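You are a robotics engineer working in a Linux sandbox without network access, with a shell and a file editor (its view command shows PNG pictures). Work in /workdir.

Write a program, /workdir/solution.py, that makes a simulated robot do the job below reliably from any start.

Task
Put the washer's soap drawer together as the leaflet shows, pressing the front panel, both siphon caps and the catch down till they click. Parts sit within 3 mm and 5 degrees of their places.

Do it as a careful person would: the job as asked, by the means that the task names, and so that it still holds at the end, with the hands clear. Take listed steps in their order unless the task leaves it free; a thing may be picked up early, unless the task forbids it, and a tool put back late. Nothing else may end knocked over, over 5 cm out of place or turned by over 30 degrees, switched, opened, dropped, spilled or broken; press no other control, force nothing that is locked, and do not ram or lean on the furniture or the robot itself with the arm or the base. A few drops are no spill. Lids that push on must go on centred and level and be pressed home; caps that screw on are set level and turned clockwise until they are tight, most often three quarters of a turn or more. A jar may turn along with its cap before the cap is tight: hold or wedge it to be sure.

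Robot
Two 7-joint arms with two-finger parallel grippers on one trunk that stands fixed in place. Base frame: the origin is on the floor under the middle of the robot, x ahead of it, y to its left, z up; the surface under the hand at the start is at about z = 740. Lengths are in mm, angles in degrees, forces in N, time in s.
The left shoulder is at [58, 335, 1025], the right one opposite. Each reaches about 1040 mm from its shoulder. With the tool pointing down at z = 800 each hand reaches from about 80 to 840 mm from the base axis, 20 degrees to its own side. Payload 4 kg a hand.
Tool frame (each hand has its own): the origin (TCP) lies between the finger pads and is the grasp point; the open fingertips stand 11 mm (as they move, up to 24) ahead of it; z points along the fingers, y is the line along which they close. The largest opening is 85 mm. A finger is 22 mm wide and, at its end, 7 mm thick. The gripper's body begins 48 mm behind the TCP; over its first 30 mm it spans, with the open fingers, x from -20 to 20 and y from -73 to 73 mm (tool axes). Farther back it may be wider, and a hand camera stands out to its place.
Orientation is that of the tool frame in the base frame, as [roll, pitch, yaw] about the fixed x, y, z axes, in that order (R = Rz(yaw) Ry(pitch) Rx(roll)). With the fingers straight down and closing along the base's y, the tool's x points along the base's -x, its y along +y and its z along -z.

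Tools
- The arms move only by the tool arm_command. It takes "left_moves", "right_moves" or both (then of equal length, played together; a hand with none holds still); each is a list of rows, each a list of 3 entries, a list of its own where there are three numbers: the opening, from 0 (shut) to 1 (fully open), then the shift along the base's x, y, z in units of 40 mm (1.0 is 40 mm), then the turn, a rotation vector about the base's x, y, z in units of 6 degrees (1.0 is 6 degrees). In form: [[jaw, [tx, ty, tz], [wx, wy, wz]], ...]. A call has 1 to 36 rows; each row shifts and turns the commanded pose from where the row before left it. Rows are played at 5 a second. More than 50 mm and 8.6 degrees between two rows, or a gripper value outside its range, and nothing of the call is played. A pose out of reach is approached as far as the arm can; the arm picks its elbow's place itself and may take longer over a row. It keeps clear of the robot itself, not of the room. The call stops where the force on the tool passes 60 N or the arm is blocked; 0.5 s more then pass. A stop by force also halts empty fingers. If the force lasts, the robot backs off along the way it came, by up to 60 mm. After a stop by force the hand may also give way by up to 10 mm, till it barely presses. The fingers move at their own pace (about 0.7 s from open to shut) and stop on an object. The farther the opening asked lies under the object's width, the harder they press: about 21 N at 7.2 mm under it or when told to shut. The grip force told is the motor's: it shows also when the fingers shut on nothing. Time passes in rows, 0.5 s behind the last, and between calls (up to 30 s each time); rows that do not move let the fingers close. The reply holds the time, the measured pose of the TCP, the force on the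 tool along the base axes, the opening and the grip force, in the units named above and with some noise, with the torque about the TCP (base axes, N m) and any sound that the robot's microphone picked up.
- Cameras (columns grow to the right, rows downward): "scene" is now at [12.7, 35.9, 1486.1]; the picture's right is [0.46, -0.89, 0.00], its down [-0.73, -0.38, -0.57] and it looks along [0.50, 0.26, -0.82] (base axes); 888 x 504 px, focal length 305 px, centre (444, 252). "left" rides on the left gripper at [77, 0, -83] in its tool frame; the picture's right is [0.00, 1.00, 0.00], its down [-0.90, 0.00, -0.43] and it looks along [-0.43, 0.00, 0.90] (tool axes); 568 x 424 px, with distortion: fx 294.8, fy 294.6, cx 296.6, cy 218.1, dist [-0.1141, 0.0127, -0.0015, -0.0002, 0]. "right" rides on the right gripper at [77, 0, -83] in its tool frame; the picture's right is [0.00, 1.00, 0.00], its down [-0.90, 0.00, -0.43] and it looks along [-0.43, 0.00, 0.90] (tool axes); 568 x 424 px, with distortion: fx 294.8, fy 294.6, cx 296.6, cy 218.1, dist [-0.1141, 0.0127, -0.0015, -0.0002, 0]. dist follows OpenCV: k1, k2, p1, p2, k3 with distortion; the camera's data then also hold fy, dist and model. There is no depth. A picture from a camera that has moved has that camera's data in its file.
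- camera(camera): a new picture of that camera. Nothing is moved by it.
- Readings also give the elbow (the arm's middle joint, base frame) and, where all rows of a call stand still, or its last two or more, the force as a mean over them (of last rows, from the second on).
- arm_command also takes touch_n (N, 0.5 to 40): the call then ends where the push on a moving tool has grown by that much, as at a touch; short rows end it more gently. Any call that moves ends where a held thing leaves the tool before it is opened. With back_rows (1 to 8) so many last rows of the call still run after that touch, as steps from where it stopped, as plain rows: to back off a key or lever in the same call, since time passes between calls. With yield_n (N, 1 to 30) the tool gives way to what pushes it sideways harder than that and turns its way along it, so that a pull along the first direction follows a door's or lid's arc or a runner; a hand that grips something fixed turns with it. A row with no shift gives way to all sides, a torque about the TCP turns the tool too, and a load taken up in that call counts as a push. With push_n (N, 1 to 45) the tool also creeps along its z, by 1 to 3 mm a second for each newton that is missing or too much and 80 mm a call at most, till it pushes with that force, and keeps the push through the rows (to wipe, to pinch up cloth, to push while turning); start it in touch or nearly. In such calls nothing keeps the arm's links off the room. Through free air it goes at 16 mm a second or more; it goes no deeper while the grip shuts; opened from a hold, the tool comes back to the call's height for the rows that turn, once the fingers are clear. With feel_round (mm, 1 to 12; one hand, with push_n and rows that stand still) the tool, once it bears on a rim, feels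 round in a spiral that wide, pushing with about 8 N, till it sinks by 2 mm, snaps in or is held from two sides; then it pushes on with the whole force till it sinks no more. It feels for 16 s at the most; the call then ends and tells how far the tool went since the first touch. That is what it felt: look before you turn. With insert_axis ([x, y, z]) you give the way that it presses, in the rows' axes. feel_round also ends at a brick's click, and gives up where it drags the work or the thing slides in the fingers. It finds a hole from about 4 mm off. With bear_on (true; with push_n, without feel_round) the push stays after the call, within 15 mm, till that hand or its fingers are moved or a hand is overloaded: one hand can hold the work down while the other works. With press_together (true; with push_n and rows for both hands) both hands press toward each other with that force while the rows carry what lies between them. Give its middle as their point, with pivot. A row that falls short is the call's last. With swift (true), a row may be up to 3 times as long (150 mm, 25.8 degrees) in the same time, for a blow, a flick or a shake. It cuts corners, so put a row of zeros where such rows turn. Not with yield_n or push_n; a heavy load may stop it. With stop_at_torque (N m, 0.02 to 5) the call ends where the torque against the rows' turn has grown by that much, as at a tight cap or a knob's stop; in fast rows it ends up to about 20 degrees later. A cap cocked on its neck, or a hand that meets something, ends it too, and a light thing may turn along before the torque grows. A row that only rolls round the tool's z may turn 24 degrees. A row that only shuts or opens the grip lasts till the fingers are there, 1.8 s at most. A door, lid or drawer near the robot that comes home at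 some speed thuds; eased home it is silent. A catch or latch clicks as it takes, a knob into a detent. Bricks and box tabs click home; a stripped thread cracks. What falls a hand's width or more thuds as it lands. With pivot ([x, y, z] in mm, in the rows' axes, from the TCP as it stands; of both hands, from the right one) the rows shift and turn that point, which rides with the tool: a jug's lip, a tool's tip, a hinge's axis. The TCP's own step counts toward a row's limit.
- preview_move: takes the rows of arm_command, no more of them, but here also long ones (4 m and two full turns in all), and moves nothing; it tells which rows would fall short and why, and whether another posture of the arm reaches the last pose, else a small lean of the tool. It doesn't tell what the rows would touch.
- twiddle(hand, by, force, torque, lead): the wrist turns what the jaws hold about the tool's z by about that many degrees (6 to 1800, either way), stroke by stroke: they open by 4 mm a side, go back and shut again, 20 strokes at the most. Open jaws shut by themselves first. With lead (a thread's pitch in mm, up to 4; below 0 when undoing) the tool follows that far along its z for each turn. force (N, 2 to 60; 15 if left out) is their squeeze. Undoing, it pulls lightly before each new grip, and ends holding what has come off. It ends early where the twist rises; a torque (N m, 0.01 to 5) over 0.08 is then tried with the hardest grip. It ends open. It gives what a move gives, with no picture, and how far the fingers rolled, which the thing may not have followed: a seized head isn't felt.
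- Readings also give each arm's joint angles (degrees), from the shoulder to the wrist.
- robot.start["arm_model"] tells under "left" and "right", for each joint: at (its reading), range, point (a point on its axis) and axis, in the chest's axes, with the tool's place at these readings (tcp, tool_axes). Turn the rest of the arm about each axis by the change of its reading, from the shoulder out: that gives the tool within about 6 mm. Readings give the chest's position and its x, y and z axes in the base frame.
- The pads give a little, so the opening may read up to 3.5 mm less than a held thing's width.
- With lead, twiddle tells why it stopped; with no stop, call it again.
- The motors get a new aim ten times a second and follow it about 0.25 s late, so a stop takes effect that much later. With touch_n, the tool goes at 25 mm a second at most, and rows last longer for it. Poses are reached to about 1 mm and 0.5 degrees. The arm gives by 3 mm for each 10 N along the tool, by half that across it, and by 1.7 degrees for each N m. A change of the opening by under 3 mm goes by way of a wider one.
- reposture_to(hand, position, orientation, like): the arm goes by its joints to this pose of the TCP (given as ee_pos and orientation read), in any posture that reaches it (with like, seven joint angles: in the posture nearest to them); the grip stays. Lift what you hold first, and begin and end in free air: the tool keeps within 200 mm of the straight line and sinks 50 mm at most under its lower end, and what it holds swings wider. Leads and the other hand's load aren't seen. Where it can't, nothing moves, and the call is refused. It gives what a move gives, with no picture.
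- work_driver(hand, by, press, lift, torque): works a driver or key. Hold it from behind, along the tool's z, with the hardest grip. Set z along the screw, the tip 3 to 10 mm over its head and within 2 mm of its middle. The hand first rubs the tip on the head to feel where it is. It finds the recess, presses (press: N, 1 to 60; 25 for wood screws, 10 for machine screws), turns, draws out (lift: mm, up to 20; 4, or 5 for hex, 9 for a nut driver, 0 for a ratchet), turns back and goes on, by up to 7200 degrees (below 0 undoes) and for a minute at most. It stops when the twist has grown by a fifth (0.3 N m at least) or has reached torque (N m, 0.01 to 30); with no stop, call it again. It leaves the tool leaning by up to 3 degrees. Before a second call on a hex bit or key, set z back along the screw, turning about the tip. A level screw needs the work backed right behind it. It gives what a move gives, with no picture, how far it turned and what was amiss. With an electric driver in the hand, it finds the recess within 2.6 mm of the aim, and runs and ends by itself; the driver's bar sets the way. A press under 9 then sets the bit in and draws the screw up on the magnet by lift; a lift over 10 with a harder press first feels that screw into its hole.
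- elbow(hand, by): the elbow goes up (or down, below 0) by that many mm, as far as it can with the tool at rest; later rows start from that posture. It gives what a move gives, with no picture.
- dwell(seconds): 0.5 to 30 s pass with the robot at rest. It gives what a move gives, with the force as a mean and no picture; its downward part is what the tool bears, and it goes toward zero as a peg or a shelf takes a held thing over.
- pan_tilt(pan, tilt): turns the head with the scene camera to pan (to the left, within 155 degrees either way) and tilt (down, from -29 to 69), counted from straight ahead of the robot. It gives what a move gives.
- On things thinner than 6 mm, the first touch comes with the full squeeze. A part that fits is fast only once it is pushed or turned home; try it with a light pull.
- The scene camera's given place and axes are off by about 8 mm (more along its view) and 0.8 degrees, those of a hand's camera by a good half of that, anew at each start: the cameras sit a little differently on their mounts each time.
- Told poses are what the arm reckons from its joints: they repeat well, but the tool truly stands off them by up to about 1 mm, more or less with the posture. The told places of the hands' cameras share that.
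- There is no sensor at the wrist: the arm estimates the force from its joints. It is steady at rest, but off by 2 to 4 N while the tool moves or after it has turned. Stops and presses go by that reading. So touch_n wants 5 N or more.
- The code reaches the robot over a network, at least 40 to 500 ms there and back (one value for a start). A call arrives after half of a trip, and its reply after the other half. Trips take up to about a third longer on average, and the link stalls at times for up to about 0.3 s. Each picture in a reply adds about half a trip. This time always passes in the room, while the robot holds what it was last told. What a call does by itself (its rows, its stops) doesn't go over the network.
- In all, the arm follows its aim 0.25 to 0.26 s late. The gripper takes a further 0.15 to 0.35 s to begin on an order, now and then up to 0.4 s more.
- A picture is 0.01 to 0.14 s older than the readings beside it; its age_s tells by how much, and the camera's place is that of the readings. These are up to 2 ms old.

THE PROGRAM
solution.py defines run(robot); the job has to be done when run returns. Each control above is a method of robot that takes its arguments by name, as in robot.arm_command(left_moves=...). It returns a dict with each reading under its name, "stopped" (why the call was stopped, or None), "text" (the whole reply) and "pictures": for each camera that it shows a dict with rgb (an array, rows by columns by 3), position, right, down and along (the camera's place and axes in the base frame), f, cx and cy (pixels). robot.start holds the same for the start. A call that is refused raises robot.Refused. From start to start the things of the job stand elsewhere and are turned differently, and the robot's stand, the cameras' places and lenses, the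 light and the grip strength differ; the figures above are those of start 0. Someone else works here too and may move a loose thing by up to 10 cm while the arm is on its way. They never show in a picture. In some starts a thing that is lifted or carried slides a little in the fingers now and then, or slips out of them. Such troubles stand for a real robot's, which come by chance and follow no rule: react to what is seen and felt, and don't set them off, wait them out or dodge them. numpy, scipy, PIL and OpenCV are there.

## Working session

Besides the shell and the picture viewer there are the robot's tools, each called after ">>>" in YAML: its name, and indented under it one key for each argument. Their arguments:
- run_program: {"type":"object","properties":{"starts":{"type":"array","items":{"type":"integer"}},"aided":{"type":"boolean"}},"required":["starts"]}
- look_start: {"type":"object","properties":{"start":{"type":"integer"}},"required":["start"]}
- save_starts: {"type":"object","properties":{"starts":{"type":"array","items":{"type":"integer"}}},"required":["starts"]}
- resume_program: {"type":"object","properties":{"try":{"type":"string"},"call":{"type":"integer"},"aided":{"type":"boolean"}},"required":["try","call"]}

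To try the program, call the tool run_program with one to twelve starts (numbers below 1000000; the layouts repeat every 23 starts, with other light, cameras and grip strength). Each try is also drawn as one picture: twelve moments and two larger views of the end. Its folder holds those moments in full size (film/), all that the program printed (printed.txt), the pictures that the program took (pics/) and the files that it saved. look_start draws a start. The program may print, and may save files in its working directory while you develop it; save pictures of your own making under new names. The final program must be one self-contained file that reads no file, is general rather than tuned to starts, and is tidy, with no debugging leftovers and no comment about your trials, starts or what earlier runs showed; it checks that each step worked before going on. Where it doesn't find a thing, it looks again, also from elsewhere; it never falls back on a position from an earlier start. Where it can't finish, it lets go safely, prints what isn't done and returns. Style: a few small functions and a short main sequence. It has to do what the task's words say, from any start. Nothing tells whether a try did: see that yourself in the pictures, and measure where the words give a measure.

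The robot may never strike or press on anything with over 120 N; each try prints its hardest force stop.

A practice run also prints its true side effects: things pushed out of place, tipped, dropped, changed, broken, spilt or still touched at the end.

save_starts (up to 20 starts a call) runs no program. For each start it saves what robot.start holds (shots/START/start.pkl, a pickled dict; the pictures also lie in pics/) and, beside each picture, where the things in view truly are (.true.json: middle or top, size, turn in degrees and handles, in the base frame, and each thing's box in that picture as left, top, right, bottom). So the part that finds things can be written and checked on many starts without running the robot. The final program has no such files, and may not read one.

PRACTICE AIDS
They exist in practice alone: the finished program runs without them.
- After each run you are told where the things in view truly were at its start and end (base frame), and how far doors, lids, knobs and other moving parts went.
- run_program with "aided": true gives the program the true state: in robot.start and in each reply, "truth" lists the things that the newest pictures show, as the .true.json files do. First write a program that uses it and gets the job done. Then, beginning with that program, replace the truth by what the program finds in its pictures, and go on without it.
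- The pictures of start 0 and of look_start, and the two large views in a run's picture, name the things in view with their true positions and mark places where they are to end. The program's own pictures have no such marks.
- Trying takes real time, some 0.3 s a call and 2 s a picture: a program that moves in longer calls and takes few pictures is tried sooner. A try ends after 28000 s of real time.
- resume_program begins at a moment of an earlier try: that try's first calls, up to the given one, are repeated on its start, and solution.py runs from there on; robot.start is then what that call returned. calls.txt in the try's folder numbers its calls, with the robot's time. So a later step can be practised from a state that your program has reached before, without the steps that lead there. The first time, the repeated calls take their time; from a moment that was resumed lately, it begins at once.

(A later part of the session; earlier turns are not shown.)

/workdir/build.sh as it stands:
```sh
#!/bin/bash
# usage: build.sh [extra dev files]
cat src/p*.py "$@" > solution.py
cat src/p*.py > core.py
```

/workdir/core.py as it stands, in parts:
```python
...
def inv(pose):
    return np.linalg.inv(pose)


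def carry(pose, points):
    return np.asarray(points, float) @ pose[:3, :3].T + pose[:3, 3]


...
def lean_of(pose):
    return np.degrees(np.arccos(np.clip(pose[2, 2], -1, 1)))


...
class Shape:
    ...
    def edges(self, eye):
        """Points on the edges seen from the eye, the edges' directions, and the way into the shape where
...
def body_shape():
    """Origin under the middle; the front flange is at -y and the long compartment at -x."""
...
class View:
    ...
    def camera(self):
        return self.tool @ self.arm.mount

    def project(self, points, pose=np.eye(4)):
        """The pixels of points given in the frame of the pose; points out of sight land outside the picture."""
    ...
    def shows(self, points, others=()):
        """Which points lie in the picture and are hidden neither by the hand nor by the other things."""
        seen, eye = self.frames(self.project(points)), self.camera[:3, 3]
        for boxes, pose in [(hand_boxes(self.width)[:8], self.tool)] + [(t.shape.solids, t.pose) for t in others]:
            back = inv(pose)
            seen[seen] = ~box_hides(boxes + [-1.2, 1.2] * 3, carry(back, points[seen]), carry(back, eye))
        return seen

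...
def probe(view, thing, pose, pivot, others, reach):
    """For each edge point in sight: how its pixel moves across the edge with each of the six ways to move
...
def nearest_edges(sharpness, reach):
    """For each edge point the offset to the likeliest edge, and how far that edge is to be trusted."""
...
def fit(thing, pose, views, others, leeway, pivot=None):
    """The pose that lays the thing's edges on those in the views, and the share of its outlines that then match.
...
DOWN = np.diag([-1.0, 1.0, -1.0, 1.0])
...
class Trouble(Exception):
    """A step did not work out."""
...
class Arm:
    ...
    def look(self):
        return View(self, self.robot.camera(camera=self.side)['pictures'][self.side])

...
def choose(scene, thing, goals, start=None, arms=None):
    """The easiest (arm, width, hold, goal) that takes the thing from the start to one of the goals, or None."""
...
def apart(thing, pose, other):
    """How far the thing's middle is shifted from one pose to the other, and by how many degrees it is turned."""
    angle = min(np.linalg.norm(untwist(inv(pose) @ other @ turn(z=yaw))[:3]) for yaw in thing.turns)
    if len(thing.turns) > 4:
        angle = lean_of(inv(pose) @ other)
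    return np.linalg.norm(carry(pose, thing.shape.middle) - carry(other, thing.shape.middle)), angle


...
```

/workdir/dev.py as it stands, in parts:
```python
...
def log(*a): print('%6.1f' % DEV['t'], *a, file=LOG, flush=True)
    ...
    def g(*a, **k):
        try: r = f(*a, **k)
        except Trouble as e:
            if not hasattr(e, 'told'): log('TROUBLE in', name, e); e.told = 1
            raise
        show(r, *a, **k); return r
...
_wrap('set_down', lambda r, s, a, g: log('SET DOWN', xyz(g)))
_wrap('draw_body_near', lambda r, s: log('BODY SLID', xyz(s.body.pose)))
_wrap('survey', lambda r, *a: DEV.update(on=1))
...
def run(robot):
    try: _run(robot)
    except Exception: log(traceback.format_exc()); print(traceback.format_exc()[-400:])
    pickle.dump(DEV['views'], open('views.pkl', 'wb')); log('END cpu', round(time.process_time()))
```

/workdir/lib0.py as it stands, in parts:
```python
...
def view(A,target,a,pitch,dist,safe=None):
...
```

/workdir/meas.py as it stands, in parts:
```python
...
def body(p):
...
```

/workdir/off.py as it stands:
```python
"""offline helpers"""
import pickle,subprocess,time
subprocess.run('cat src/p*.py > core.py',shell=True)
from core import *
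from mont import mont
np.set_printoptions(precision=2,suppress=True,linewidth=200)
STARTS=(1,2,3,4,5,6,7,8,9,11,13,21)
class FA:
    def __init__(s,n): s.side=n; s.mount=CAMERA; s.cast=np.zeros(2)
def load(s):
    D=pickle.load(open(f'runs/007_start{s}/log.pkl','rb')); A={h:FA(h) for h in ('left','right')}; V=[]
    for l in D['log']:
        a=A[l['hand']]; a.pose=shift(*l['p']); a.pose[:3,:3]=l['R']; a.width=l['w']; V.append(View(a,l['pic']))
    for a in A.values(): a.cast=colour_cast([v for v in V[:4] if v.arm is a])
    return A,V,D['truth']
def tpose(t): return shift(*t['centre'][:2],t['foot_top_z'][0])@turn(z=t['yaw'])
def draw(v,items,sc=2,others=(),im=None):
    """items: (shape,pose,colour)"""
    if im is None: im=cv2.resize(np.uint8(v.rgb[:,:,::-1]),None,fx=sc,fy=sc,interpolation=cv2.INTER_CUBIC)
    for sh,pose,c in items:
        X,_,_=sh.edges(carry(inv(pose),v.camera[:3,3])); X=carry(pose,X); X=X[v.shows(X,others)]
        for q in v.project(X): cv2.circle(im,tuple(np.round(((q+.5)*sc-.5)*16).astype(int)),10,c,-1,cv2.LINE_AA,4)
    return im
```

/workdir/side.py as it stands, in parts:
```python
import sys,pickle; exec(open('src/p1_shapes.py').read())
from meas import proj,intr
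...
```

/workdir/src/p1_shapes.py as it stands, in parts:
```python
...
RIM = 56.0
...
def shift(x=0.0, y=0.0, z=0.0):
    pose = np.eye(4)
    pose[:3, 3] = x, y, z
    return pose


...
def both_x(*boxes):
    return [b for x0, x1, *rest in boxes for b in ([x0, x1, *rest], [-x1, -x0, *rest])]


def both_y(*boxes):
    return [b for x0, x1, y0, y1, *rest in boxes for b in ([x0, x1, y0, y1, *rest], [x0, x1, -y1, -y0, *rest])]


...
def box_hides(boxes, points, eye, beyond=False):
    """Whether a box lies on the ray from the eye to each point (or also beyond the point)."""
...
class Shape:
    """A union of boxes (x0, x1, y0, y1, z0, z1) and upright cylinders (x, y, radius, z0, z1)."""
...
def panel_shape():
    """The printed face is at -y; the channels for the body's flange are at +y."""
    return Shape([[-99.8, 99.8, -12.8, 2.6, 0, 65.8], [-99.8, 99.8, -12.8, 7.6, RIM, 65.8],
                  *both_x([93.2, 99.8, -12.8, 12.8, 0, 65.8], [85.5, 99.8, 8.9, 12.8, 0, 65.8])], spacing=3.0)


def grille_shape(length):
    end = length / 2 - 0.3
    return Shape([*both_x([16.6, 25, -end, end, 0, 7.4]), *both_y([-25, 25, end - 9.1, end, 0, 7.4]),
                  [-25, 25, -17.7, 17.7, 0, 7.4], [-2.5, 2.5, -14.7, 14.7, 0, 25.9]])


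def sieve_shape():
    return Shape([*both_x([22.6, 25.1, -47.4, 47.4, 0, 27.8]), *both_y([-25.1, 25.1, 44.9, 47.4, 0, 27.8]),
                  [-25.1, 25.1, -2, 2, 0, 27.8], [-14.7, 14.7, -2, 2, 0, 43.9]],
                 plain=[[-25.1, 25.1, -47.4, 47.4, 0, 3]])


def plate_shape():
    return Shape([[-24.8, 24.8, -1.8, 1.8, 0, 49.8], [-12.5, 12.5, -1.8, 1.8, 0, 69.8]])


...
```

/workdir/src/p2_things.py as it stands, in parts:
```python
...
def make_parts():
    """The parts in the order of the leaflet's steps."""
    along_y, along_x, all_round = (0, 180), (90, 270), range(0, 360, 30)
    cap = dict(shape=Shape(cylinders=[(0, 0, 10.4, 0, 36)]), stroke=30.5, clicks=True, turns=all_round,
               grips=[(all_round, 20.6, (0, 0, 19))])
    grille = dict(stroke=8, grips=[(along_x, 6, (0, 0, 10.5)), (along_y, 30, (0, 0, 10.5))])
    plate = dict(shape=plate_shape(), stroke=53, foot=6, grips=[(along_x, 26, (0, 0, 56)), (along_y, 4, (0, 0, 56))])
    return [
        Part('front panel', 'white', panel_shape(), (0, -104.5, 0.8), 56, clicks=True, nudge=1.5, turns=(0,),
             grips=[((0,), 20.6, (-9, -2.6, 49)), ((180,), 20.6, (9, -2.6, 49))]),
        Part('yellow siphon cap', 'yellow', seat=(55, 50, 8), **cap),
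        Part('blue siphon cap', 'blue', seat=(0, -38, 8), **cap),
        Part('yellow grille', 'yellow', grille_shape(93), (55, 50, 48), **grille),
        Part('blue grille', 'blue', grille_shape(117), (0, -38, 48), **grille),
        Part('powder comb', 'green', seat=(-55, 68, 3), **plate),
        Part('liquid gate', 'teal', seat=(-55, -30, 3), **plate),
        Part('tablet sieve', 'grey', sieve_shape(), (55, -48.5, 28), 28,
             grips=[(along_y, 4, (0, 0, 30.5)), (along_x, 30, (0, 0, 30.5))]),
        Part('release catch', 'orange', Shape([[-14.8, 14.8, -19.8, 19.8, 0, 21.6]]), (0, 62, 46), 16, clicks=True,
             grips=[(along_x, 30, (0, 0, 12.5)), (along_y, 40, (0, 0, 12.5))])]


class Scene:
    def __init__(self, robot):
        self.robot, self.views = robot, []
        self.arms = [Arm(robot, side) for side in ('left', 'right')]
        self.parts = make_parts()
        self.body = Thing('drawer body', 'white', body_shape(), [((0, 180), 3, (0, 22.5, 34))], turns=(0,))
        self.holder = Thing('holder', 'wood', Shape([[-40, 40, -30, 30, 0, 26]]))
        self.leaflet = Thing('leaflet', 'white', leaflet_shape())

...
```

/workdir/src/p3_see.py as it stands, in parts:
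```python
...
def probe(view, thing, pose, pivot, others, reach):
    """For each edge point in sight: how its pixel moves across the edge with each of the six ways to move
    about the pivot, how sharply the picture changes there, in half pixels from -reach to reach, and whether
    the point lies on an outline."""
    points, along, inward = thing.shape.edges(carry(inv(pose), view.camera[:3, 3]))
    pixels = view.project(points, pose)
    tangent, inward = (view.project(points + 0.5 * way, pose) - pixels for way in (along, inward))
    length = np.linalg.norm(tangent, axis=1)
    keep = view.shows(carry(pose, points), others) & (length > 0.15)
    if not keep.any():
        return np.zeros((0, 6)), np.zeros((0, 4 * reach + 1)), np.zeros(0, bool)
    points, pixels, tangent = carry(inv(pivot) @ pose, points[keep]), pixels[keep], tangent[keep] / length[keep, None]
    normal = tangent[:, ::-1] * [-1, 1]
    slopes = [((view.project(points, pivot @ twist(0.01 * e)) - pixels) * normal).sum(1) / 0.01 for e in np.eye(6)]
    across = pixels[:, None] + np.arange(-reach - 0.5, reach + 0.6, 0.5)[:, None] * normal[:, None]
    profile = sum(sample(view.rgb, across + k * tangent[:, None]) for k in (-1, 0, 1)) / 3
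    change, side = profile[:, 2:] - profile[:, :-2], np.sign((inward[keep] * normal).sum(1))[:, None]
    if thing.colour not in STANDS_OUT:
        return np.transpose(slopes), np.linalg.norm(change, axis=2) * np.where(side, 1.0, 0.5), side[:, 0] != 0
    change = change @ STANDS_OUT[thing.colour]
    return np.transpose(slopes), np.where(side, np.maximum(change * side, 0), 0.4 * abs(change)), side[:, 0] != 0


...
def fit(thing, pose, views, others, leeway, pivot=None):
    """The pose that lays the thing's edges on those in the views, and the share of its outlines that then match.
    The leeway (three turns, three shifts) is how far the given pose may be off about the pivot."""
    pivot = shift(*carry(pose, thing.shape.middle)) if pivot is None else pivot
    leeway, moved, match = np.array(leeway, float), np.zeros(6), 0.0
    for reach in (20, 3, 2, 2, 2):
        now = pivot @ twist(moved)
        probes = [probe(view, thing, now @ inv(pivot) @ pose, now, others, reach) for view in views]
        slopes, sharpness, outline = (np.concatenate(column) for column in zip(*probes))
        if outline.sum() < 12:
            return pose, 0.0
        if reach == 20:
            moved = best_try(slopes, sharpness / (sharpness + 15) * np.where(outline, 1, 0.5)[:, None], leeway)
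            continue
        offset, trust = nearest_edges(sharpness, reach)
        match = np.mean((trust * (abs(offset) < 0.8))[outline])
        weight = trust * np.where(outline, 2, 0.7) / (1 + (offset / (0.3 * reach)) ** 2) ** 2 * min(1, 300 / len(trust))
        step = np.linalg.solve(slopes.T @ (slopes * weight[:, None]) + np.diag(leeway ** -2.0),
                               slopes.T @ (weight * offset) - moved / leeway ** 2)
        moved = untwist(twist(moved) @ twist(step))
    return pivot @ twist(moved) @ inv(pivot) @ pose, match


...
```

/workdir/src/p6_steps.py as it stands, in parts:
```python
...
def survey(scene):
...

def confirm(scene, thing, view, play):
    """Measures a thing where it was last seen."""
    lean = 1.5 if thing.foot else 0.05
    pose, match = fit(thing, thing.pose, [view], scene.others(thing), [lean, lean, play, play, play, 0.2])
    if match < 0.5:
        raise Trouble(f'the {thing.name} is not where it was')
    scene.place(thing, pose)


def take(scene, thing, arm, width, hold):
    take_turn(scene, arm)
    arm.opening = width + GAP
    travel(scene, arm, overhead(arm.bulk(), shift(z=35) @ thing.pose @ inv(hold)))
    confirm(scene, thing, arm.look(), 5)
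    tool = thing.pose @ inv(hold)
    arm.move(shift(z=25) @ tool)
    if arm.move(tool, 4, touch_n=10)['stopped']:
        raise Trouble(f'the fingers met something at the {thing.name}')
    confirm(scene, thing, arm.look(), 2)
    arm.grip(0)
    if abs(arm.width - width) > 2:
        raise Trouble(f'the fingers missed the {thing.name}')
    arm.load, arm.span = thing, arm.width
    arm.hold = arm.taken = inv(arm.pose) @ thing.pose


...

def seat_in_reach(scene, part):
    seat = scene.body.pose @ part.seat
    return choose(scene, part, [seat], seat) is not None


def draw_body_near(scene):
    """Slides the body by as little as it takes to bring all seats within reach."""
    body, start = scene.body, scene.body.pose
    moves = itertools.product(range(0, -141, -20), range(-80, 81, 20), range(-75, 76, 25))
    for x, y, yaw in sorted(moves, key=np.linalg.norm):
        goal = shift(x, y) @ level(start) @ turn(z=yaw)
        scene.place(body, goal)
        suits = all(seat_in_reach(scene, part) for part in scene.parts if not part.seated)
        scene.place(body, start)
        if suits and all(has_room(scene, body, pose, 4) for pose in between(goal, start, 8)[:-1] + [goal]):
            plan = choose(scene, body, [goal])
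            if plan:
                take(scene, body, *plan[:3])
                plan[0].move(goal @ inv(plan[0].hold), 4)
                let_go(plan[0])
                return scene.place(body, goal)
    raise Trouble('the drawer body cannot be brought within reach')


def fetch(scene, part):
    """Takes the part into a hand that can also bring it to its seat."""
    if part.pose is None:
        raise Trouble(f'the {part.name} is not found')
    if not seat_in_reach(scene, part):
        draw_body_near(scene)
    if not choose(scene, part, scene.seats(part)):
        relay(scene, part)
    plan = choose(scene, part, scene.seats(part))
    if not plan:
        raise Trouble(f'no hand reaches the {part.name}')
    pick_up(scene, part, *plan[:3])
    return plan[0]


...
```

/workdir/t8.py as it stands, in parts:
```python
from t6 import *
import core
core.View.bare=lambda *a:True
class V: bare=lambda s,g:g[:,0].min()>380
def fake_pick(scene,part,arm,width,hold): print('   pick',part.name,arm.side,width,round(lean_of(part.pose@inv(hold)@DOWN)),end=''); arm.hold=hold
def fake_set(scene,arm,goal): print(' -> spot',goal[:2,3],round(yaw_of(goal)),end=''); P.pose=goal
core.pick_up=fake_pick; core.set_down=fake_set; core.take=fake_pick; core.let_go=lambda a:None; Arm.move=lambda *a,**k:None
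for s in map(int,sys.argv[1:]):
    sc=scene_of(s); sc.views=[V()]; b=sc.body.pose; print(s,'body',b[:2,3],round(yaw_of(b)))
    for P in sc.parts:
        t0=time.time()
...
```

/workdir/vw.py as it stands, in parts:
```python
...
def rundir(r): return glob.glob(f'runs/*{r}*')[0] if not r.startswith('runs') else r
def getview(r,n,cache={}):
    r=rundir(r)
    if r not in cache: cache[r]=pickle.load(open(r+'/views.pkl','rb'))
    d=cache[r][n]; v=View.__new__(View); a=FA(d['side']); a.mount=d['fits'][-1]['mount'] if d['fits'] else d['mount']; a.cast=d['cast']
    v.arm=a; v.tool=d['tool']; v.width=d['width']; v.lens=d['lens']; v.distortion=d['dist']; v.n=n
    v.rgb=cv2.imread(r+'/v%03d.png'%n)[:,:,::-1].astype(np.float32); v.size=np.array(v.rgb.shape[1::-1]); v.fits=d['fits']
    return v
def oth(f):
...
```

View /workdir/v/a.png

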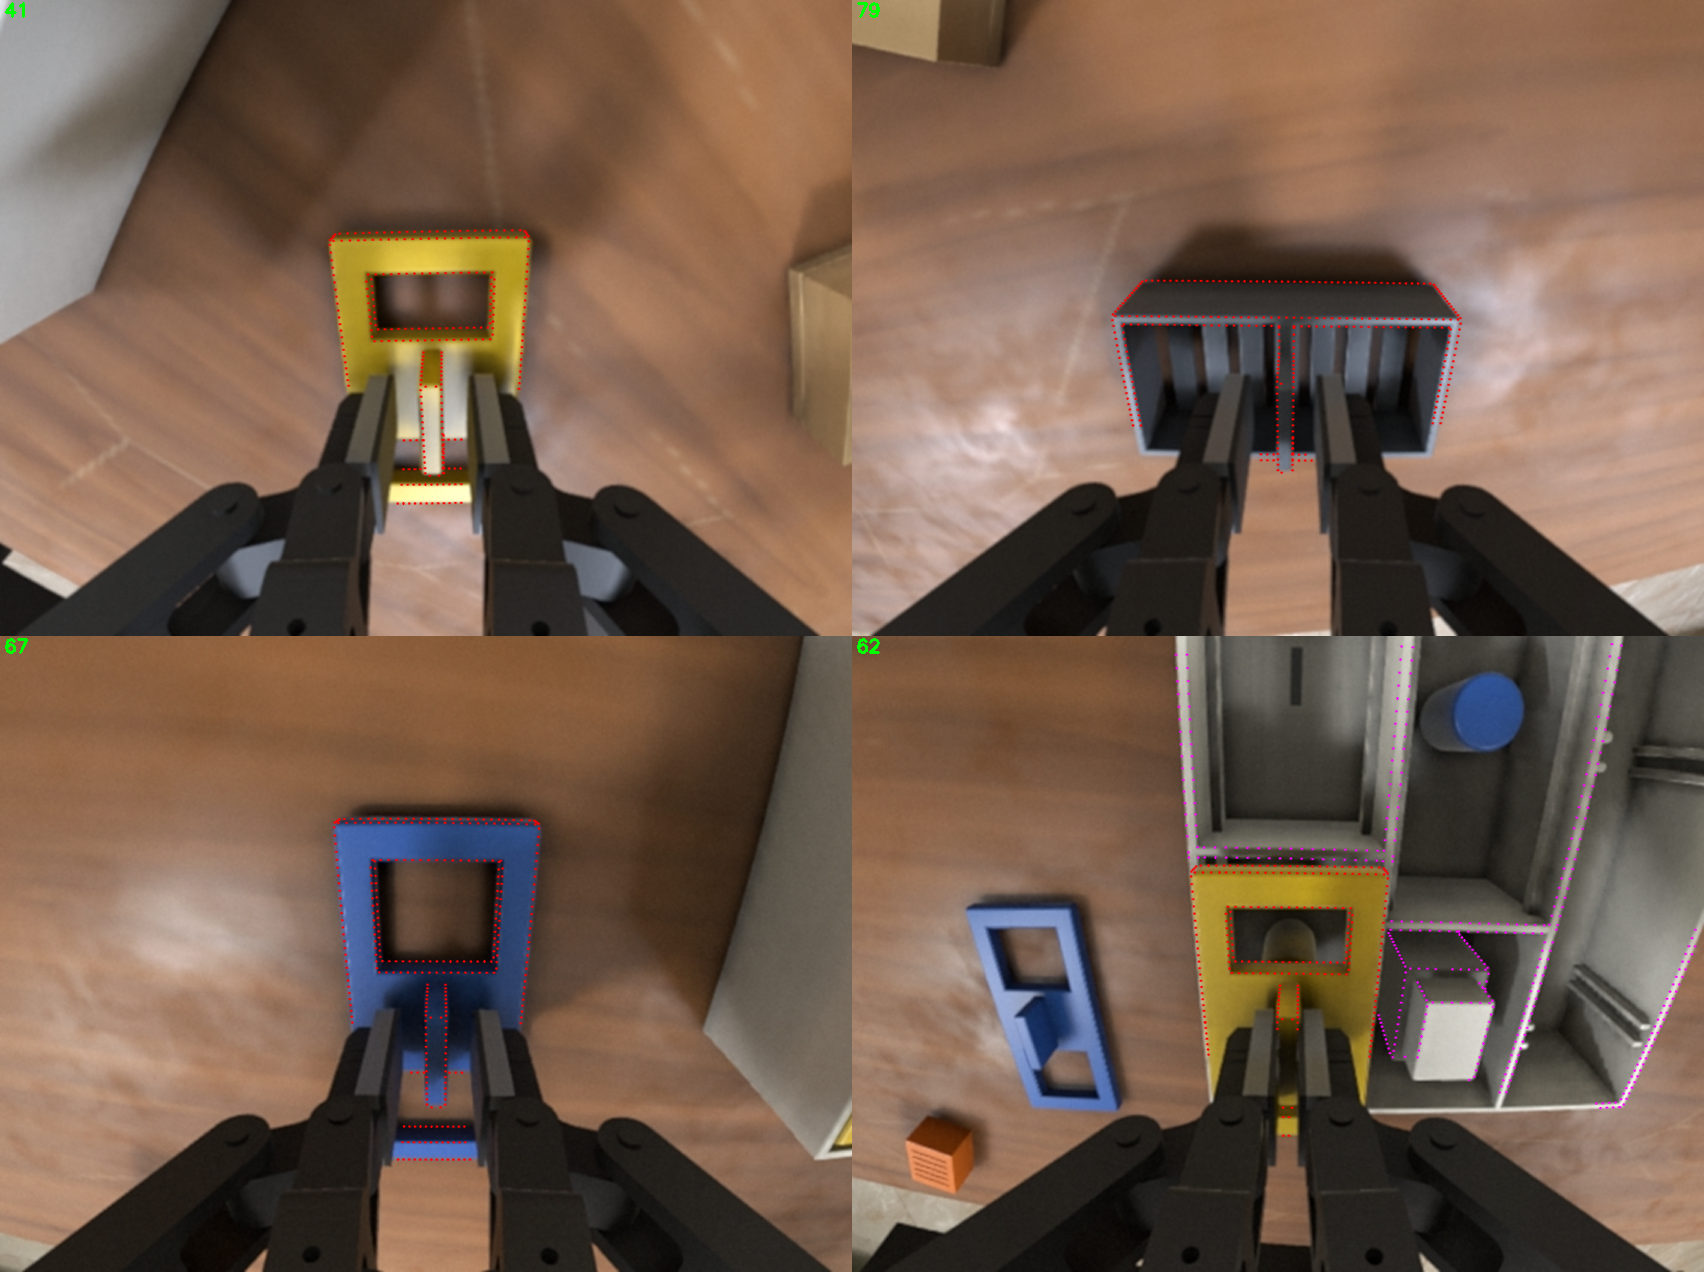

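```bash
cd /workdir; cat > t9.py <<'E'
"""signed outward offsets of model edges: t9.py name runs..."""
from vw import *
import collections,core
name=sys.argv[1]; th=TH[name]; G=collections.defaultdict(list)
for r in sys.argv[2:]:
    D=pickle.load(open(rundir('runs/'+r)+'/views.pkl','rb'))
    for n,d in enumerate(D):
        fs=[f for f in d['fits'] if f['name']==name and f['leeway'][5]<0.6 and f['leeway'][3]<10 and f['match']>0.38]
        if not fs or n<10: continue
        f=fs[0]; v=getview('runs/'+r,n); O=oth(f)
        if np.linalg.norm(v.camera[:3,3]-f['pose'][:3,3])>260: continue
        pose,m=fit(th,f['start'],[v],O,f['leeway'],f['pivot'])
        P,al,inw=th.shape.edges(carry(inv(pose),v.camera[:3,3]))
        px=v.project(P,pose); tg=v.project(P+.5*al,pose)-px; keep=v.shows(carry(pose,P),O)&(np.linalg.norm(tg,axis=1)>.15)
        sl,sh,ol=probe(v,th,pose,pose,O,3)[:3]; off,tr=nearest_edges(sh,3); P,al,inw=P[keep],al[keep],inw[keep]
        for p,a,i,s,o,t in zip(P,al,inw,sl,off,tr):
            if not i.any(): continue
            k=np.abs(p) if len(th.turns)>1 else np.r_[abs(p[0]),p[1:]]
            key=tuple(('*' if abs(a[j])>.9 else round(k[j],1)) for j in range(3)) if not th.shape.cylinders or name.endswith('body') else (round(p[2]) if abs(a[2])<.5 else 'side',)
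            G[key].append((o*-np.sign(s[3:]@i)/np.linalg.norm(s[3:]),t))
for k,x in sorted(G.items(),key=lambda kv:-len(kv[1]))[:16]:
    x=np.array(x); g=x[:,1]>.5
    if len(x)>25: print(name,[float(c) if not isinstance(c,str) else c for c in k],len(x),'seen %.2f'%g.mean(),'out %.2f +-%.2f'%(np.median(x[g,0]),x[g,0].std()) if g.any() else '')
E
R="014_start14 014_start3 013_start14 013_start3"; (for n in "front panel" "yellow siphon cap" "blue siphon cap" "tablet sieve" "powder comb"; do python3 t9.py "$n" $R; done > /tmp/a & for n in "yellow grille" "blue grille" "liquid gate"; do python3 t9.py "$n" $R; done > /tmp/b; wait); cat /tmp/a /tmp/b
```

```text
front panel ['*', -12.8, 65.8] 1769 seen 1.00 out 0.15 +-0.32
front panel ['*', 7.6, 65.8] 1671 seen 1.00 out 0.12 +-0.21
front panel [99.8, '*', 65.8] 378 seen 0.98 out -0.03 +-0.21
front panel [85.5, 12.8, '*'] 355 seen 0.92 out 0.12 +-0.54
front panel ['*', 12.8, 65.8] 251 seen 1.00 out -0.20 +-0.16
front panel [99.8, 12.8, '*'] 204 seen 0.90 out 0.00 +-0.07
front panel [85.5, 8.9, '*'] 119 seen 0.59 out -0.33 +-0.16
front panel [99.8, '*', 0.0] 99 seen 1.00 out -0.03 +-0.04
front panel [99.8, -12.8, '*'] 87 seen 0.46 out -0.22 +-0.21
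front panel [85.5, '*', 65.8] 32 seen 1.00 out -0.06 +-0.14
yellow siphon cap ['side'] 341 seen 0.79 out -0.00 +-0.21
yellow siphon cap [0.0] 325 seen 0.87 out 0.02 +-0.18
yellow siphon cap [36.0] 303 seen 0.97 out -0.00 +-0.13
blue siphon cap [36.0] 453 seen 0.79 out 0.01 +-0.16
blue siphon cap ['side'] 280 seen 0.84 out -0.12 +-0.23
blue siphon cap [0.0] 230 seen 0.83 out 0.02 +-0.25
tablet sieve [25.1, '*', 0.0] 470 seen 0.96 out -0.48 +-0.21
tablet sieve [22.6, '*', 27.8] 440 seen 0.98 out -0.20 +-0.21
tablet sieve ['*', 47.4, 27.8] 433 seen 0.99 out -0.34 +-0.18
tablet sieve [25.1, 47.4, '*'] 280 seen 1.00 out -0.32 +-0.20
tablet sieve [25.1, '*', 27.8] 186 seen 0.96 out -0.29 +-0.21
tablet sieve ['*', 2.0, 43.9] 180 seen 0.98 out 0.04 +-0.23
tablet sieve [14.7, 2.0, '*'] 160 seen 0.97 out 0.21 +-0.44
tablet sieve ['*', 2.0, 27.8] 56 seen 1.00 out -0.22 +-0.27
powder comb [24.8, 1.8, '*'] 233 seen 0.95 out -0.03 +-0.19
powder comb ['*', 1.8, 0.0] 125 seen 0.64 out 0.02 +-0.32
powder comb ['*', 1.8, 69.8] 84 seen 0.69 out -0.00 +-0.16
powder comb [12.5, 1.8, '*'] 40 seen 0.65 out -0.01 +-0.19
yellow grille [25.0, '*', 7.4] 1295 seen 1.00 out 0.13 +-0.23
yellow grille ['*', 46.2, 0.0] 525 seen 0.94 out 0.03 +-0.44
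yellow grille [16.6, '*', 0.0] 416 seen 0.98 out 0.13 +-0.52
yellow grille ['*', 17.7, 0.0] 357 seen 0.70 out -0.24 +-0.48
yellow grille ['*', 37.1, 7.4] 357 seen 0.99 out 0.07 +-0.16
yellow grille [2.5, 14.7, '*'] 333 seen 0.62 out 0.49 +-0.22
yellow grille [2.5, '*', 25.9] 285 seen 0.77 out 0.31 +-0.28
yellow grille ['*', 46.2, 7.4] 171 seen 1.00 out -0.18 +-0.16
yellow grille [25.0, 46.2, '*'] 160 seen 0.97 out -0.66 +-0.21
yellow grille ['*', 37.1, 0.0] 136 seen 0.68 out -0.14 +-0.37
yellow grille ['*', 17.7, 7.4] 115 seen 0.90 out -0.13 +-0.15
yellow grille ['*', 14.7, 25.9] 36 seen 0.81 out -0.23 +-0.28
blue grille [25.0, '*', 7.4] 1227 seen 1.00 out 0.13 +-0.13
blue grille [16.6, '*', 0.0] 566 seen 0.94 out -0.21 +-0.48
blue grille ['*', 58.2, 0.0] 425 seen 0.84 out -0.43 +-0.45
blue grille [2.5, '*', 25.9] 358 seen 0.72 out 0.15 +-0.27
blue grille [2.5, 14.7, '*'] 306 seen 0.25 out 0.55 +-0.24
blue grille ['*', 17.7, 0.0] 289 seen 0.60 out -0.06 +-0.31
blue grille ['*', 49.1, 7.4] 289 seen 1.00 out 0.07 +-0.11
blue grille ['*', 58.2, 7.4] 180 seen 1.00 out -0.45 +-0.12
blue grille ['*', 49.1, 0.0] 176 seen 0.58 out -0.20 +-0.30
blue grille ['*', 17.7, 7.4] 120 seen 1.00 out -0.38 +-0.16
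blue grille [25.0, 58.2, '*'] 104 seen 0.98 out -0.61 +-0.14
blue grille ['*', 14.7, 25.9] 34 seen 1.00 out -0.52 +-0.18
liquid gate [24.8, 1.8, '*'] 224 seen 0.79 out 0.04 +-0.21
liquid gate ['*', 1.8, 0.0] 125 seen 1.00 out -0.03 +-0.15
liquid gate ['*', 1.8, 69.8] 84 seen 0.81 out 0.03 +-0.08
liquid gate [12.5, 1.8, '*'] 40 seen 0.65 out 0.02 +-0.16
```

```bash
cd /workdir; python3 - <<'E'
def sub(f,a,b,n=1):
    s=open(f).read(); assert s.count(a)>=1,(f,a); open(f,'w').write(s.replace(a,b))
f='src/p1_shapes.py'
sub(f,"""[[-99.8, 99.8, -12.8, 2.6, 0, 65.8], [-99.8, 99.8, -12.8, 7.6, RIM, 65.8],
                  *both_x([93.2, 99.8, -12.8, 12.8, 0, 65.8], [85.5, 99.8, 8.9, 12.8, 0, 65.8])]""","""[[-99.8, 99.8, -12.9, 2.6, 0, 65.8], [-99.8, 99.8, -12.9, 7.8, RIM, 65.8],
                  *both_x([93.2, 99.8, -12.9, 12.7, 0, 65.8], [85.5, 99.8, 9.1, 12.7, 0, 65.8])]""")
sub(f,"""    end = length / 2 - 0.3
    return Shape([*both_x([16.6, 25, -end, end, 0, 7.4]), *both_y([-25, 25, end - 9.1, end, 0, 7.4]),
                  [-25, 25, -17.7, 17.7, 0, 7.4], [-2.5, 2.5, -14.7, 14.7, 0, 25.9]])""","""    end = length / 2 - 0.6
    return Shape([*both_x([16.6, 25.1, -end, end, 0, 7.4]), *both_y([-25.1, 25.1, end - 8.9, end, 0, 7.4]),
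                  [-25.1, 25.1, -17.5, 17.5, 0, 7.4], [-2.8, 2.8, -14.6, 14.6, 0, 25.8]])""")
sub(f,"""[*both_x([22.6, 25.1, -47.4, 47.4, 0, 27.8]), *both_y([-25.1, 25.1, 44.9, 47.4, 0, 27.8]),
                  [-25.1, 25.1, -2, 2, 0, 27.8], [-14.7, 14.7, -2, 2, 0, 43.9]],
                 plain=[[-25.1, 25.1, -47.4, 47.4, 0, 3]])""","""[*both_x([22.7, 24.8, -47.1, 47.1, 0, 27.8]), *both_y([-24.8, 24.8, 45, 47.1, 0, 27.8]),
                  [-24.8, 24.8, -2, 2, 0, 27.8], [-14.7, 14.7, -2, 2, 0, 43.9]],
                 plain=[[-24.8, 24.8, -47.1, 47.1, 0, 3]])""")
f='src/p3_see.py'
sub(f,"""    points, along, inward = thing.shape.edges(carry(inv(pose), view.camera[:3, 3]))
""","""    eye = carry(inv(pose), view.camera[:3, 3])
    points, along, inward = thing.shape.edges(eye)
    if thing.colour != 'white':
        inward[box_hides(thing.shape.boxes, points, eye, beyond=True)] = 0
""")
sub(f,"match = np.mean((trust * (abs(offset) < 0.8))[outline])","match = np.mean((trust * (abs(offset) < 0.5 + 0.3 * np.linalg.norm(slopes[:, 3:], axis=1)))[outline])")
sub('src/p2_things.py',"(0, -104.5, 0.8)","(0, -104.7, 0.8)"); sub('src/p2_things.py',"(-55, 68, 3)","(-55, 68, 4)"); sub('src/p2_things.py',"(-55, -30, 3)","(-55, -30, 4)"); sub('src/p2_things.py',"shape=plate_shape(), stroke=53","shape=plate_shape(), stroke=52")
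E
cat > t10.py <<'E'
"""match at the true place and when the thing is elsewhere"""
from vw import *
import collections
G=collections.defaultdict(list); rng=np.random.default_rng(0)
for r in sys.argv[1:]:
    D=pickle.load(open('runs/'+r+'/views.pkl','rb'))
    for n,d in enumerate(D):
        for f in d['fits']:
            L=f['leeway']
            if L[5]!=0.2 or L[2]==3 or f['match']<.3: continue
            v=getview('runs/'+r,n); O=oth(f); th=TH[f['name']]
            m=fit(th,f['start'],[v],O,L)[1]; w=[]
            for k in range(4):
                dd=[(15,0),(0,15),(-12,12),(30,-20)][k]
                p,mm=fit(th,f['pose']@shift(*dd),[v],O,L); w.append(mm if apart(th,p,f['pose'])[0]>3 else 0)
            G[f['name'],L[2]].append((m,max(w)))
for k,x in sorted(G.items()): print(k,' '.join('%.0f/%.0f'%(100*a,100*b) for a,b in x))
E
python3 t10.py 014_start14 014_start3 013_start14 013_start3
```

```text
('blue grille', 2) 78/29 61/28 63/27 61/27 60/27 63/28
('blue grille', 5) 98/49 92/50 93/43 92/43 91/47 93/45
('blue siphon cap', 2) 75/2 99/0 92/2
('blue siphon cap', 5) 81/13 100/25 100/22 72/8
('front panel', 2) 83/67 84/70
('front panel', 5) 88/69 88/80 85/67 90/82
('liquid gate', 2) 93/8
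('liquid gate', 5) 93/16
('powder comb', 2) 66/13
('powder comb', 5) 89/20
('tablet sieve', 2) 88/63 88/64 89/51 87/66 91/54
('tablet sieve', 5) 95/61 96/66 97/54 97/64 95/54
('yellow grille', 2) 71/29 70/28 72/26 73/27 76/25
('yellow grille', 5) 89/50 91/31 93/41 86/37 93/37 90/32
('yellow siphon cap', 2) 70/7 45/9 57/11
('yellow siphon cap', 5) 98/19 99/21 78/17 85/20 96/32
```

```bash
cd /workdir; python3 - <<'E'
def sub(f,a,b,n=1):
    s=open(f).read(); assert s.count(a)>=1,(f,a); open(f,'w').write(s.replace(a,b))
f='src/p2_things.py'
sub(f,"body_shape(), [((0, 180), 3, (0, 22.5, 34))], turns=(0,))","body_shape(), turns=(0,),\n                          grips=[((90, 270), 3, (-27.5, 0, 49.7)), ((90, 270), 3, (-82.5, 19, 42))])")
f='src/p6_steps.py'
sub(f,'''def draw_body_near(scene):
    """Slides the body by as little as it takes to bring all seats within reach."""''','''def draw_body_near(scene, part):
    """Slides the body by as little as it takes to bring the part's seat within reach."""''')
sub(f,"suits = all(seat_in_reach(scene, part) for part in scene.parts if not part.seated)","suits = seat_in_reach(scene, part)")
sub(f,"        draw_body_near(scene)\n","        draw_body_near(scene, part)\n        survey(scene)\n")
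sub(f,"    if match < 0.5:\n        raise Trouble(f'the {thing.name} is not","    if match < least:\n        raise Trouble(f'the {thing.name} is not")
sub(f,"def confirm(scene, thing, view, play):","def confirm(scene, thing, view, play, least):")
sub(f,"arm.look(), 5)","arm.look(), 5, 0.5)");sub(f,"arm.look(), 2)","arm.look(), 2, 0.35)")
sub('dev.py',"lambda r, s: log('BODY","lambda r, s, p: log('BODY")
sub('t8.py',"core.pick_up=","core.survey=lambda s:None; core.pick_up=")
E
python3 t8.py 8 & python3 t8.py 18 >/tmp/o; wait; cat /tmp/o
```

```text
8 body [707. 103.] 92
   pick drawer body left 3 0   pick front panel left 20.6 0 -> spot [520.   0.] 0   pick front panel right 20.6 40  | body [0. 0.] -25 0.2
  !! no hand reaches the yellow siphon cap
  | body [0. 0.] -25 29.7
   pick blue siphon cap left 20.6 0 -> spot [480.   0.] 0   pick blue siphon cap right 20.6 24  | body [0. 0.] -25 2.5
18 body [690. 100.] 84
   pick drawer body left 3 0   pick front panel left 20.6 0 -> spot [480.   0.] -60   pick front panel right 20.6 48  | body [-20.   0.] 0 0.3
```

```bash
cd /workdir; python3 - <<'E'
def sub(f,a,b,n=1):
    s=open(f).read(); assert s.count(a)>=1,(f,a); open(f,'w').write(s.replace(a,b))
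f='src/p6_steps.py'
sub(f,'''def seat_in_reach(scene, part):
    seat = scene.body.pose @ part.seat
    return choose(scene, part, [seat], seat) is not None
''','''def seat_in_reach(scene, part, tilt):
    """Whether a hand can work at the part's seat without leaning by more than the tilt."""
    seat = scene.body.pose @ part.seat
    plan = choose(scene, part, [seat], seat)
    return plan is not None and lean_of(inv(plan[2]) @ DOWN) < tilt
''')
sub(f,"suits = seat_in_reach(scene, part)","suits = seat_in_reach(scene, part, 10)")
sub(f,"if not seat_in_reach(scene, part):","if not seat_in_reach(scene, part, 36):")
E
python3 t8.py 8 & python3 t8.py 18 >/tmp/o; wait; cat /tmp/o
```

```text
8 body [707. 103.] 92
   pick drawer body left 3 0   pick front panel left 20.6 16  | body [-20.   0.] 25 0.2
18 body [690. 100.] 84
   pick drawer body left 3 0   pick front panel left 20.6 8  | body [-20.   0.] 25 0.3
```

```bash
cd /workdir; sed -i 's/print(traceback.format_exc()\[-400:\])/print(traceback.format_exc()[-150:])/' dev.py; ./build.sh dev.py; python3 -c "import solution"
```

```text
(no output)
```

>>> run_program:
  starts: [8,14,3,2]

```text
start 8: the program ran to its end; ended at 279 s after 110 calls; force stops 0; side effects: cajetin panel is still touched; cajetin body does not stay where it was left; picture: runs/015_start8/film.png
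truly, at the start (base frame, mm): soap drawer body middle [707.0, 103.0, 771.0], turned 92.0 degrees; blue grille middle [509.0, 136.0, 753.0], turned 20.0 degrees; yellow grille middle [494.0, -94.0, 753.0], turned -110.0 degrees; tablet sieve middle [798.0, -184.0, 762.0], turned 141.0 degrees; liquid gate middle [618.0, -79.0, 781.0], turned -96.0 degrees; powder comb middle [657.0, -83.0, 781.0], turned -96.0 degrees; blue siphon cap middle [741.0, 250.0, 758.0], turned 29.0 degrees; yellow siphon cap middle [793.0, -35.0, 758.0], turned -79.0 degrees; release catch middle [532.0, 276.0, 751.0], turned -80.0 degrees; drawer front panel middle [554.0, 388.0, 773.0], turned 153.0 degrees; small pine holder middle [638.0, -81.0, 753.0], turned -6.0 degrees
truly, at the end (base frame, mm): soap drawer body middle [719.0, 351.0, 993.0], turned 8.0 degrees; blue grille middle [509.0, 136.0, 753.0], turned 20.0 degrees; yellow grille middle [494.0, -94.0, 753.0], turned -110.0 degrees; tablet sieve middle [798.0, -184.0, 762.0], turned 141.0 degrees; liquid gate middle [618.0, -79.0, 781.0], turned -96.0 degrees; powder comb middle [657.0, -83.0, 781.0], turned -96.0 degrees; blue siphon cap middle [738.0, 253.0, 758.0], turned 29.0 degrees; yellow siphon cap middle [793.0, -35.0, 758.0], turned -79.0 degrees; release catch middle [532.0, 276.0, 751.0], turned -80.0 degrees; drawer front panel middle [712.0, 249.0, 1042.0], turned 8.0 degrees; small pine holder middle [638.0, -81.0, 753.0], turned -6.0 degrees; leaflet middle [967.0, 119.0, 873.0], turned -78.0 degrees
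Looking again: the drawer body is not where it was
Looking again: the drawer body is not where it was
Looking again: the drawer body is not where it was
Looking again: the drawer body is not where it was
Looking again: the front panel cannot be put in as it is held
olution.py", line 1091, in assemble
    raise Trouble(f'the {part.name} could not be put in')
<run_path>.Trouble: the front panel could not be put in

start 14: the program ran to its end; ended at 910 s after 555 calls; force stops 0; side effects: cajetin sieve is still touched; picture: runs/015_start14/film.png
truly, at the start (base frame, mm): soap drawer body middle [587.0, -27.0, 771.0], turned -178.0 degrees; blue grille middle [406.0, -1.0, 753.0], turned 58.0 degrees; yellow grille middle [551.0, -227.0, 753.0], turned -49.0 degrees; tablet sieve middle [517.0, -400.0, 762.0], turned 170.0 degrees; liquid gate middle [652.0, -317.0, 781.0], turned -116.0 degrees; powder comb middle [687.0, -335.0, 781.0], turned -116.0 degrees; blue siphon cap middle [597.0, 108.0, 758.0], turned -26.0 degrees; yellow siphon cap middle [643.0, -236.0, 758.0], turned 106.0 degrees; release catch middle [442.0, 115.0, 751.0], turned -107.0 degrees; drawer front panel middle [570.0, 258.0, 773.0], turned -161.0 degrees; small pine holder middle [670.0, -326.0, 753.0], turned -26.0 degrees
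truly, at the end (base frame, mm): soap drawer body middle [580.0, -27.0, 771.0], turned -179.0 degrees; blue grille middle [579.0, 11.0, 801.0], turned -179.0 degrees; yellow grille middle [527.0, -78.0, 801.0], turned 1.0 degrees; tablet sieve middle [695.0, -246.0, 1049.0], turned -8.0 degrees; liquid gate middle [634.0, 5.0, 779.0], turned 1.0 degrees; powder comb middle [637.0, -91.0, 779.0], turned 2.0 degrees; blue siphon cap middle [579.0, 11.0, 766.0], turned 71.0 degrees; release catch middle [442.0, 115.0, 751.0], turned -107.0 degrees; drawer front panel middle [577.0, 78.0, 774.0], turned -179.0 degrees; small pine holder middle [669.0, -326.0, 753.0], turned -26.0 degrees; leaflet middle [852.0, -72.0, 873.0], turned -86.0 degrees
Looking again: the blue grille is not where it was
Looking again: the tablet sieve does not go in
Looking again: the tablet sieve does not go in
Looking again: the tablet sieve does not go in
Looking again: the tablet sieve does not go in
Looking again: the tablet sieve does not go in
lution.py", line 1091, in assemble
    raise Trouble(f'the {part.name} could not be put in')
<run_path>.Trouble: the tablet sieve could not be put in

start 3: the program ran to its end; ended at 225 s after 92 calls; force stops 0; side effects: none; picture: runs/015_start3/film.png
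truly, at the start (base frame, mm): soap drawer body middle [627.0, 33.0, 771.0], turned 96.0 degrees; blue grille middle [517.0, 193.0, 753.0], turned -83.0 degrees; yellow grille middle [445.0, -37.0, 753.0], turned 68.0 degrees; tablet sieve middle [524.0, -289.0, 762.0], turned -106.0 degrees; liquid gate middle [627.0, -221.0, 781.0], turned -102.0 degrees; powder comb middle [667.0, -229.0, 781.0], turned -102.0 degrees; blue siphon cap middle [719.0, 246.0, 758.0], turned -70.0 degrees; yellow siphon cap middle [582.0, -115.0, 758.0], turned 155.0 degrees; release catch middle [404.0, 280.0, 751.0], turned -103.0 degrees; drawer front panel middle [542.0, 368.0, 773.0], turned 27.0 degrees; small pine holder middle [647.0, -225.0, 753.0], turned -12.0 degrees
truly, at the end (base frame, mm): soap drawer body middle [627.0, 33.0, 771.0], turned 96.0 degrees; blue grille middle [512.0, 199.0, 753.0], turned -83.0 degrees; yellow grille middle [445.0, -37.0, 753.0], turned 68.0 degrees; tablet sieve middle [524.0, -289.0, 762.0], turned -106.0 degrees; liquid gate middle [627.0, -221.0, 781.0], turned -102.0 degrees; powder comb middle [667.0, -229.0, 781.0], turned -102.0 degrees; blue siphon cap middle [719.0, 246.0, 758.0], turned -70.0 degrees; yellow siphon cap middle [582.0, -115.0, 758.0], turned 155.0 degrees; release catch middle [404.0, 280.0, 751.0], turned -103.0 degrees; drawer front panel middle [573.0, 183.0, 755.0], turned 34.0 degrees; small pine holder middle [647.0, -225.0, 753.0], turned -12.0 degrees; leaflet middle [875.0, 102.0, 873.0], turned -87.0 degrees
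Looking again: the front panel slipped out of the fingers
Looking again: the front panel is not where it was
Looking again: the front panel is not where it was
Looking again: the front panel is not where it was
Looking again: the front panel is not where it was
olution.py", line 1091, in assemble
    raise Trouble(f'the {part.name} could not be put in')
<run_path>.Trouble: the front panel could not be put in

start 2: the program ran to its end; ended at 368 s after 157 calls; force stops 0; side effects: none; picture: runs/015_start2/film.png
truly, at the start (base frame, mm): soap drawer body middle [667.0, 112.0, 771.0], turned -12.0 degrees; blue grille middle [468.0, 175.0, 753.0], turned -27.0 degrees; yellow grille middle [760.0, -310.0, 753.0], turned 93.0 degrees; tablet sieve middle [471.0, -73.0, 762.0], turned -13.0 degrees; liquid gate middle [569.0, -134.0, 781.0], turned -92.0 degrees; powder comb middle [609.0, -135.0, 781.0], turned -92.0 degrees; blue siphon cap middle [787.0, 281.0, 758.0], turned -64.0 degrees; yellow siphon cap middle [709.0, -47.0, 758.0], turned 33.0 degrees; release catch middle [449.0, 323.0, 751.0], turned -86.0 degrees; drawer front panel middle [571.0, 379.0, 773.0], turned -43.0 degrees; small pine holder middle [589.0, -135.0, 753.0], turned -2.0 degrees
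truly, at the end (base frame, mm): soap drawer body middle [673.0, 108.0, 771.0], turned -12.0 degrees; blue grille middle [468.0, 175.0, 753.0], turned -27.0 degrees; yellow grille middle [760.0, -310.0, 753.0], turned 93.0 degrees; tablet sieve middle [471.0, -73.0, 762.0], turned -13.0 degrees; liquid gate middle [569.0, -134.0, 781.0], turned -92.0 degrees; powder comb middle [609.0, -135.0, 781.0], turned -92.0 degrees; blue siphon cap middle [665.0, 70.0, 766.0], turned -78.0 degrees; yellow siphon cap middle [737.0, 145.0, 766.0], turned -137.0 degrees; release catch middle [449.0, 323.0, 751.0], turned -86.0 degrees; drawer front panel middle [651.0, 5.0, 774.0], turned -12.0 degrees; small pine holder middle [589.0, -135.0, 753.0], turned -2.0 degrees; leaflet middle [947.0, 59.0, 873.0], turned -94.0 degrees
Looking again: the right hand finds no way
Looking again: the right hand finds no way
Looking again: the right hand finds no way
Looking again: the right hand finds no way
Looking again: the right hand finds no way
ution.py", line 1091, in assemble
    raise Trouble(f'the {part.name} could not be put in')
<run_path>.Trouble: the yellow grille could not be put in
```

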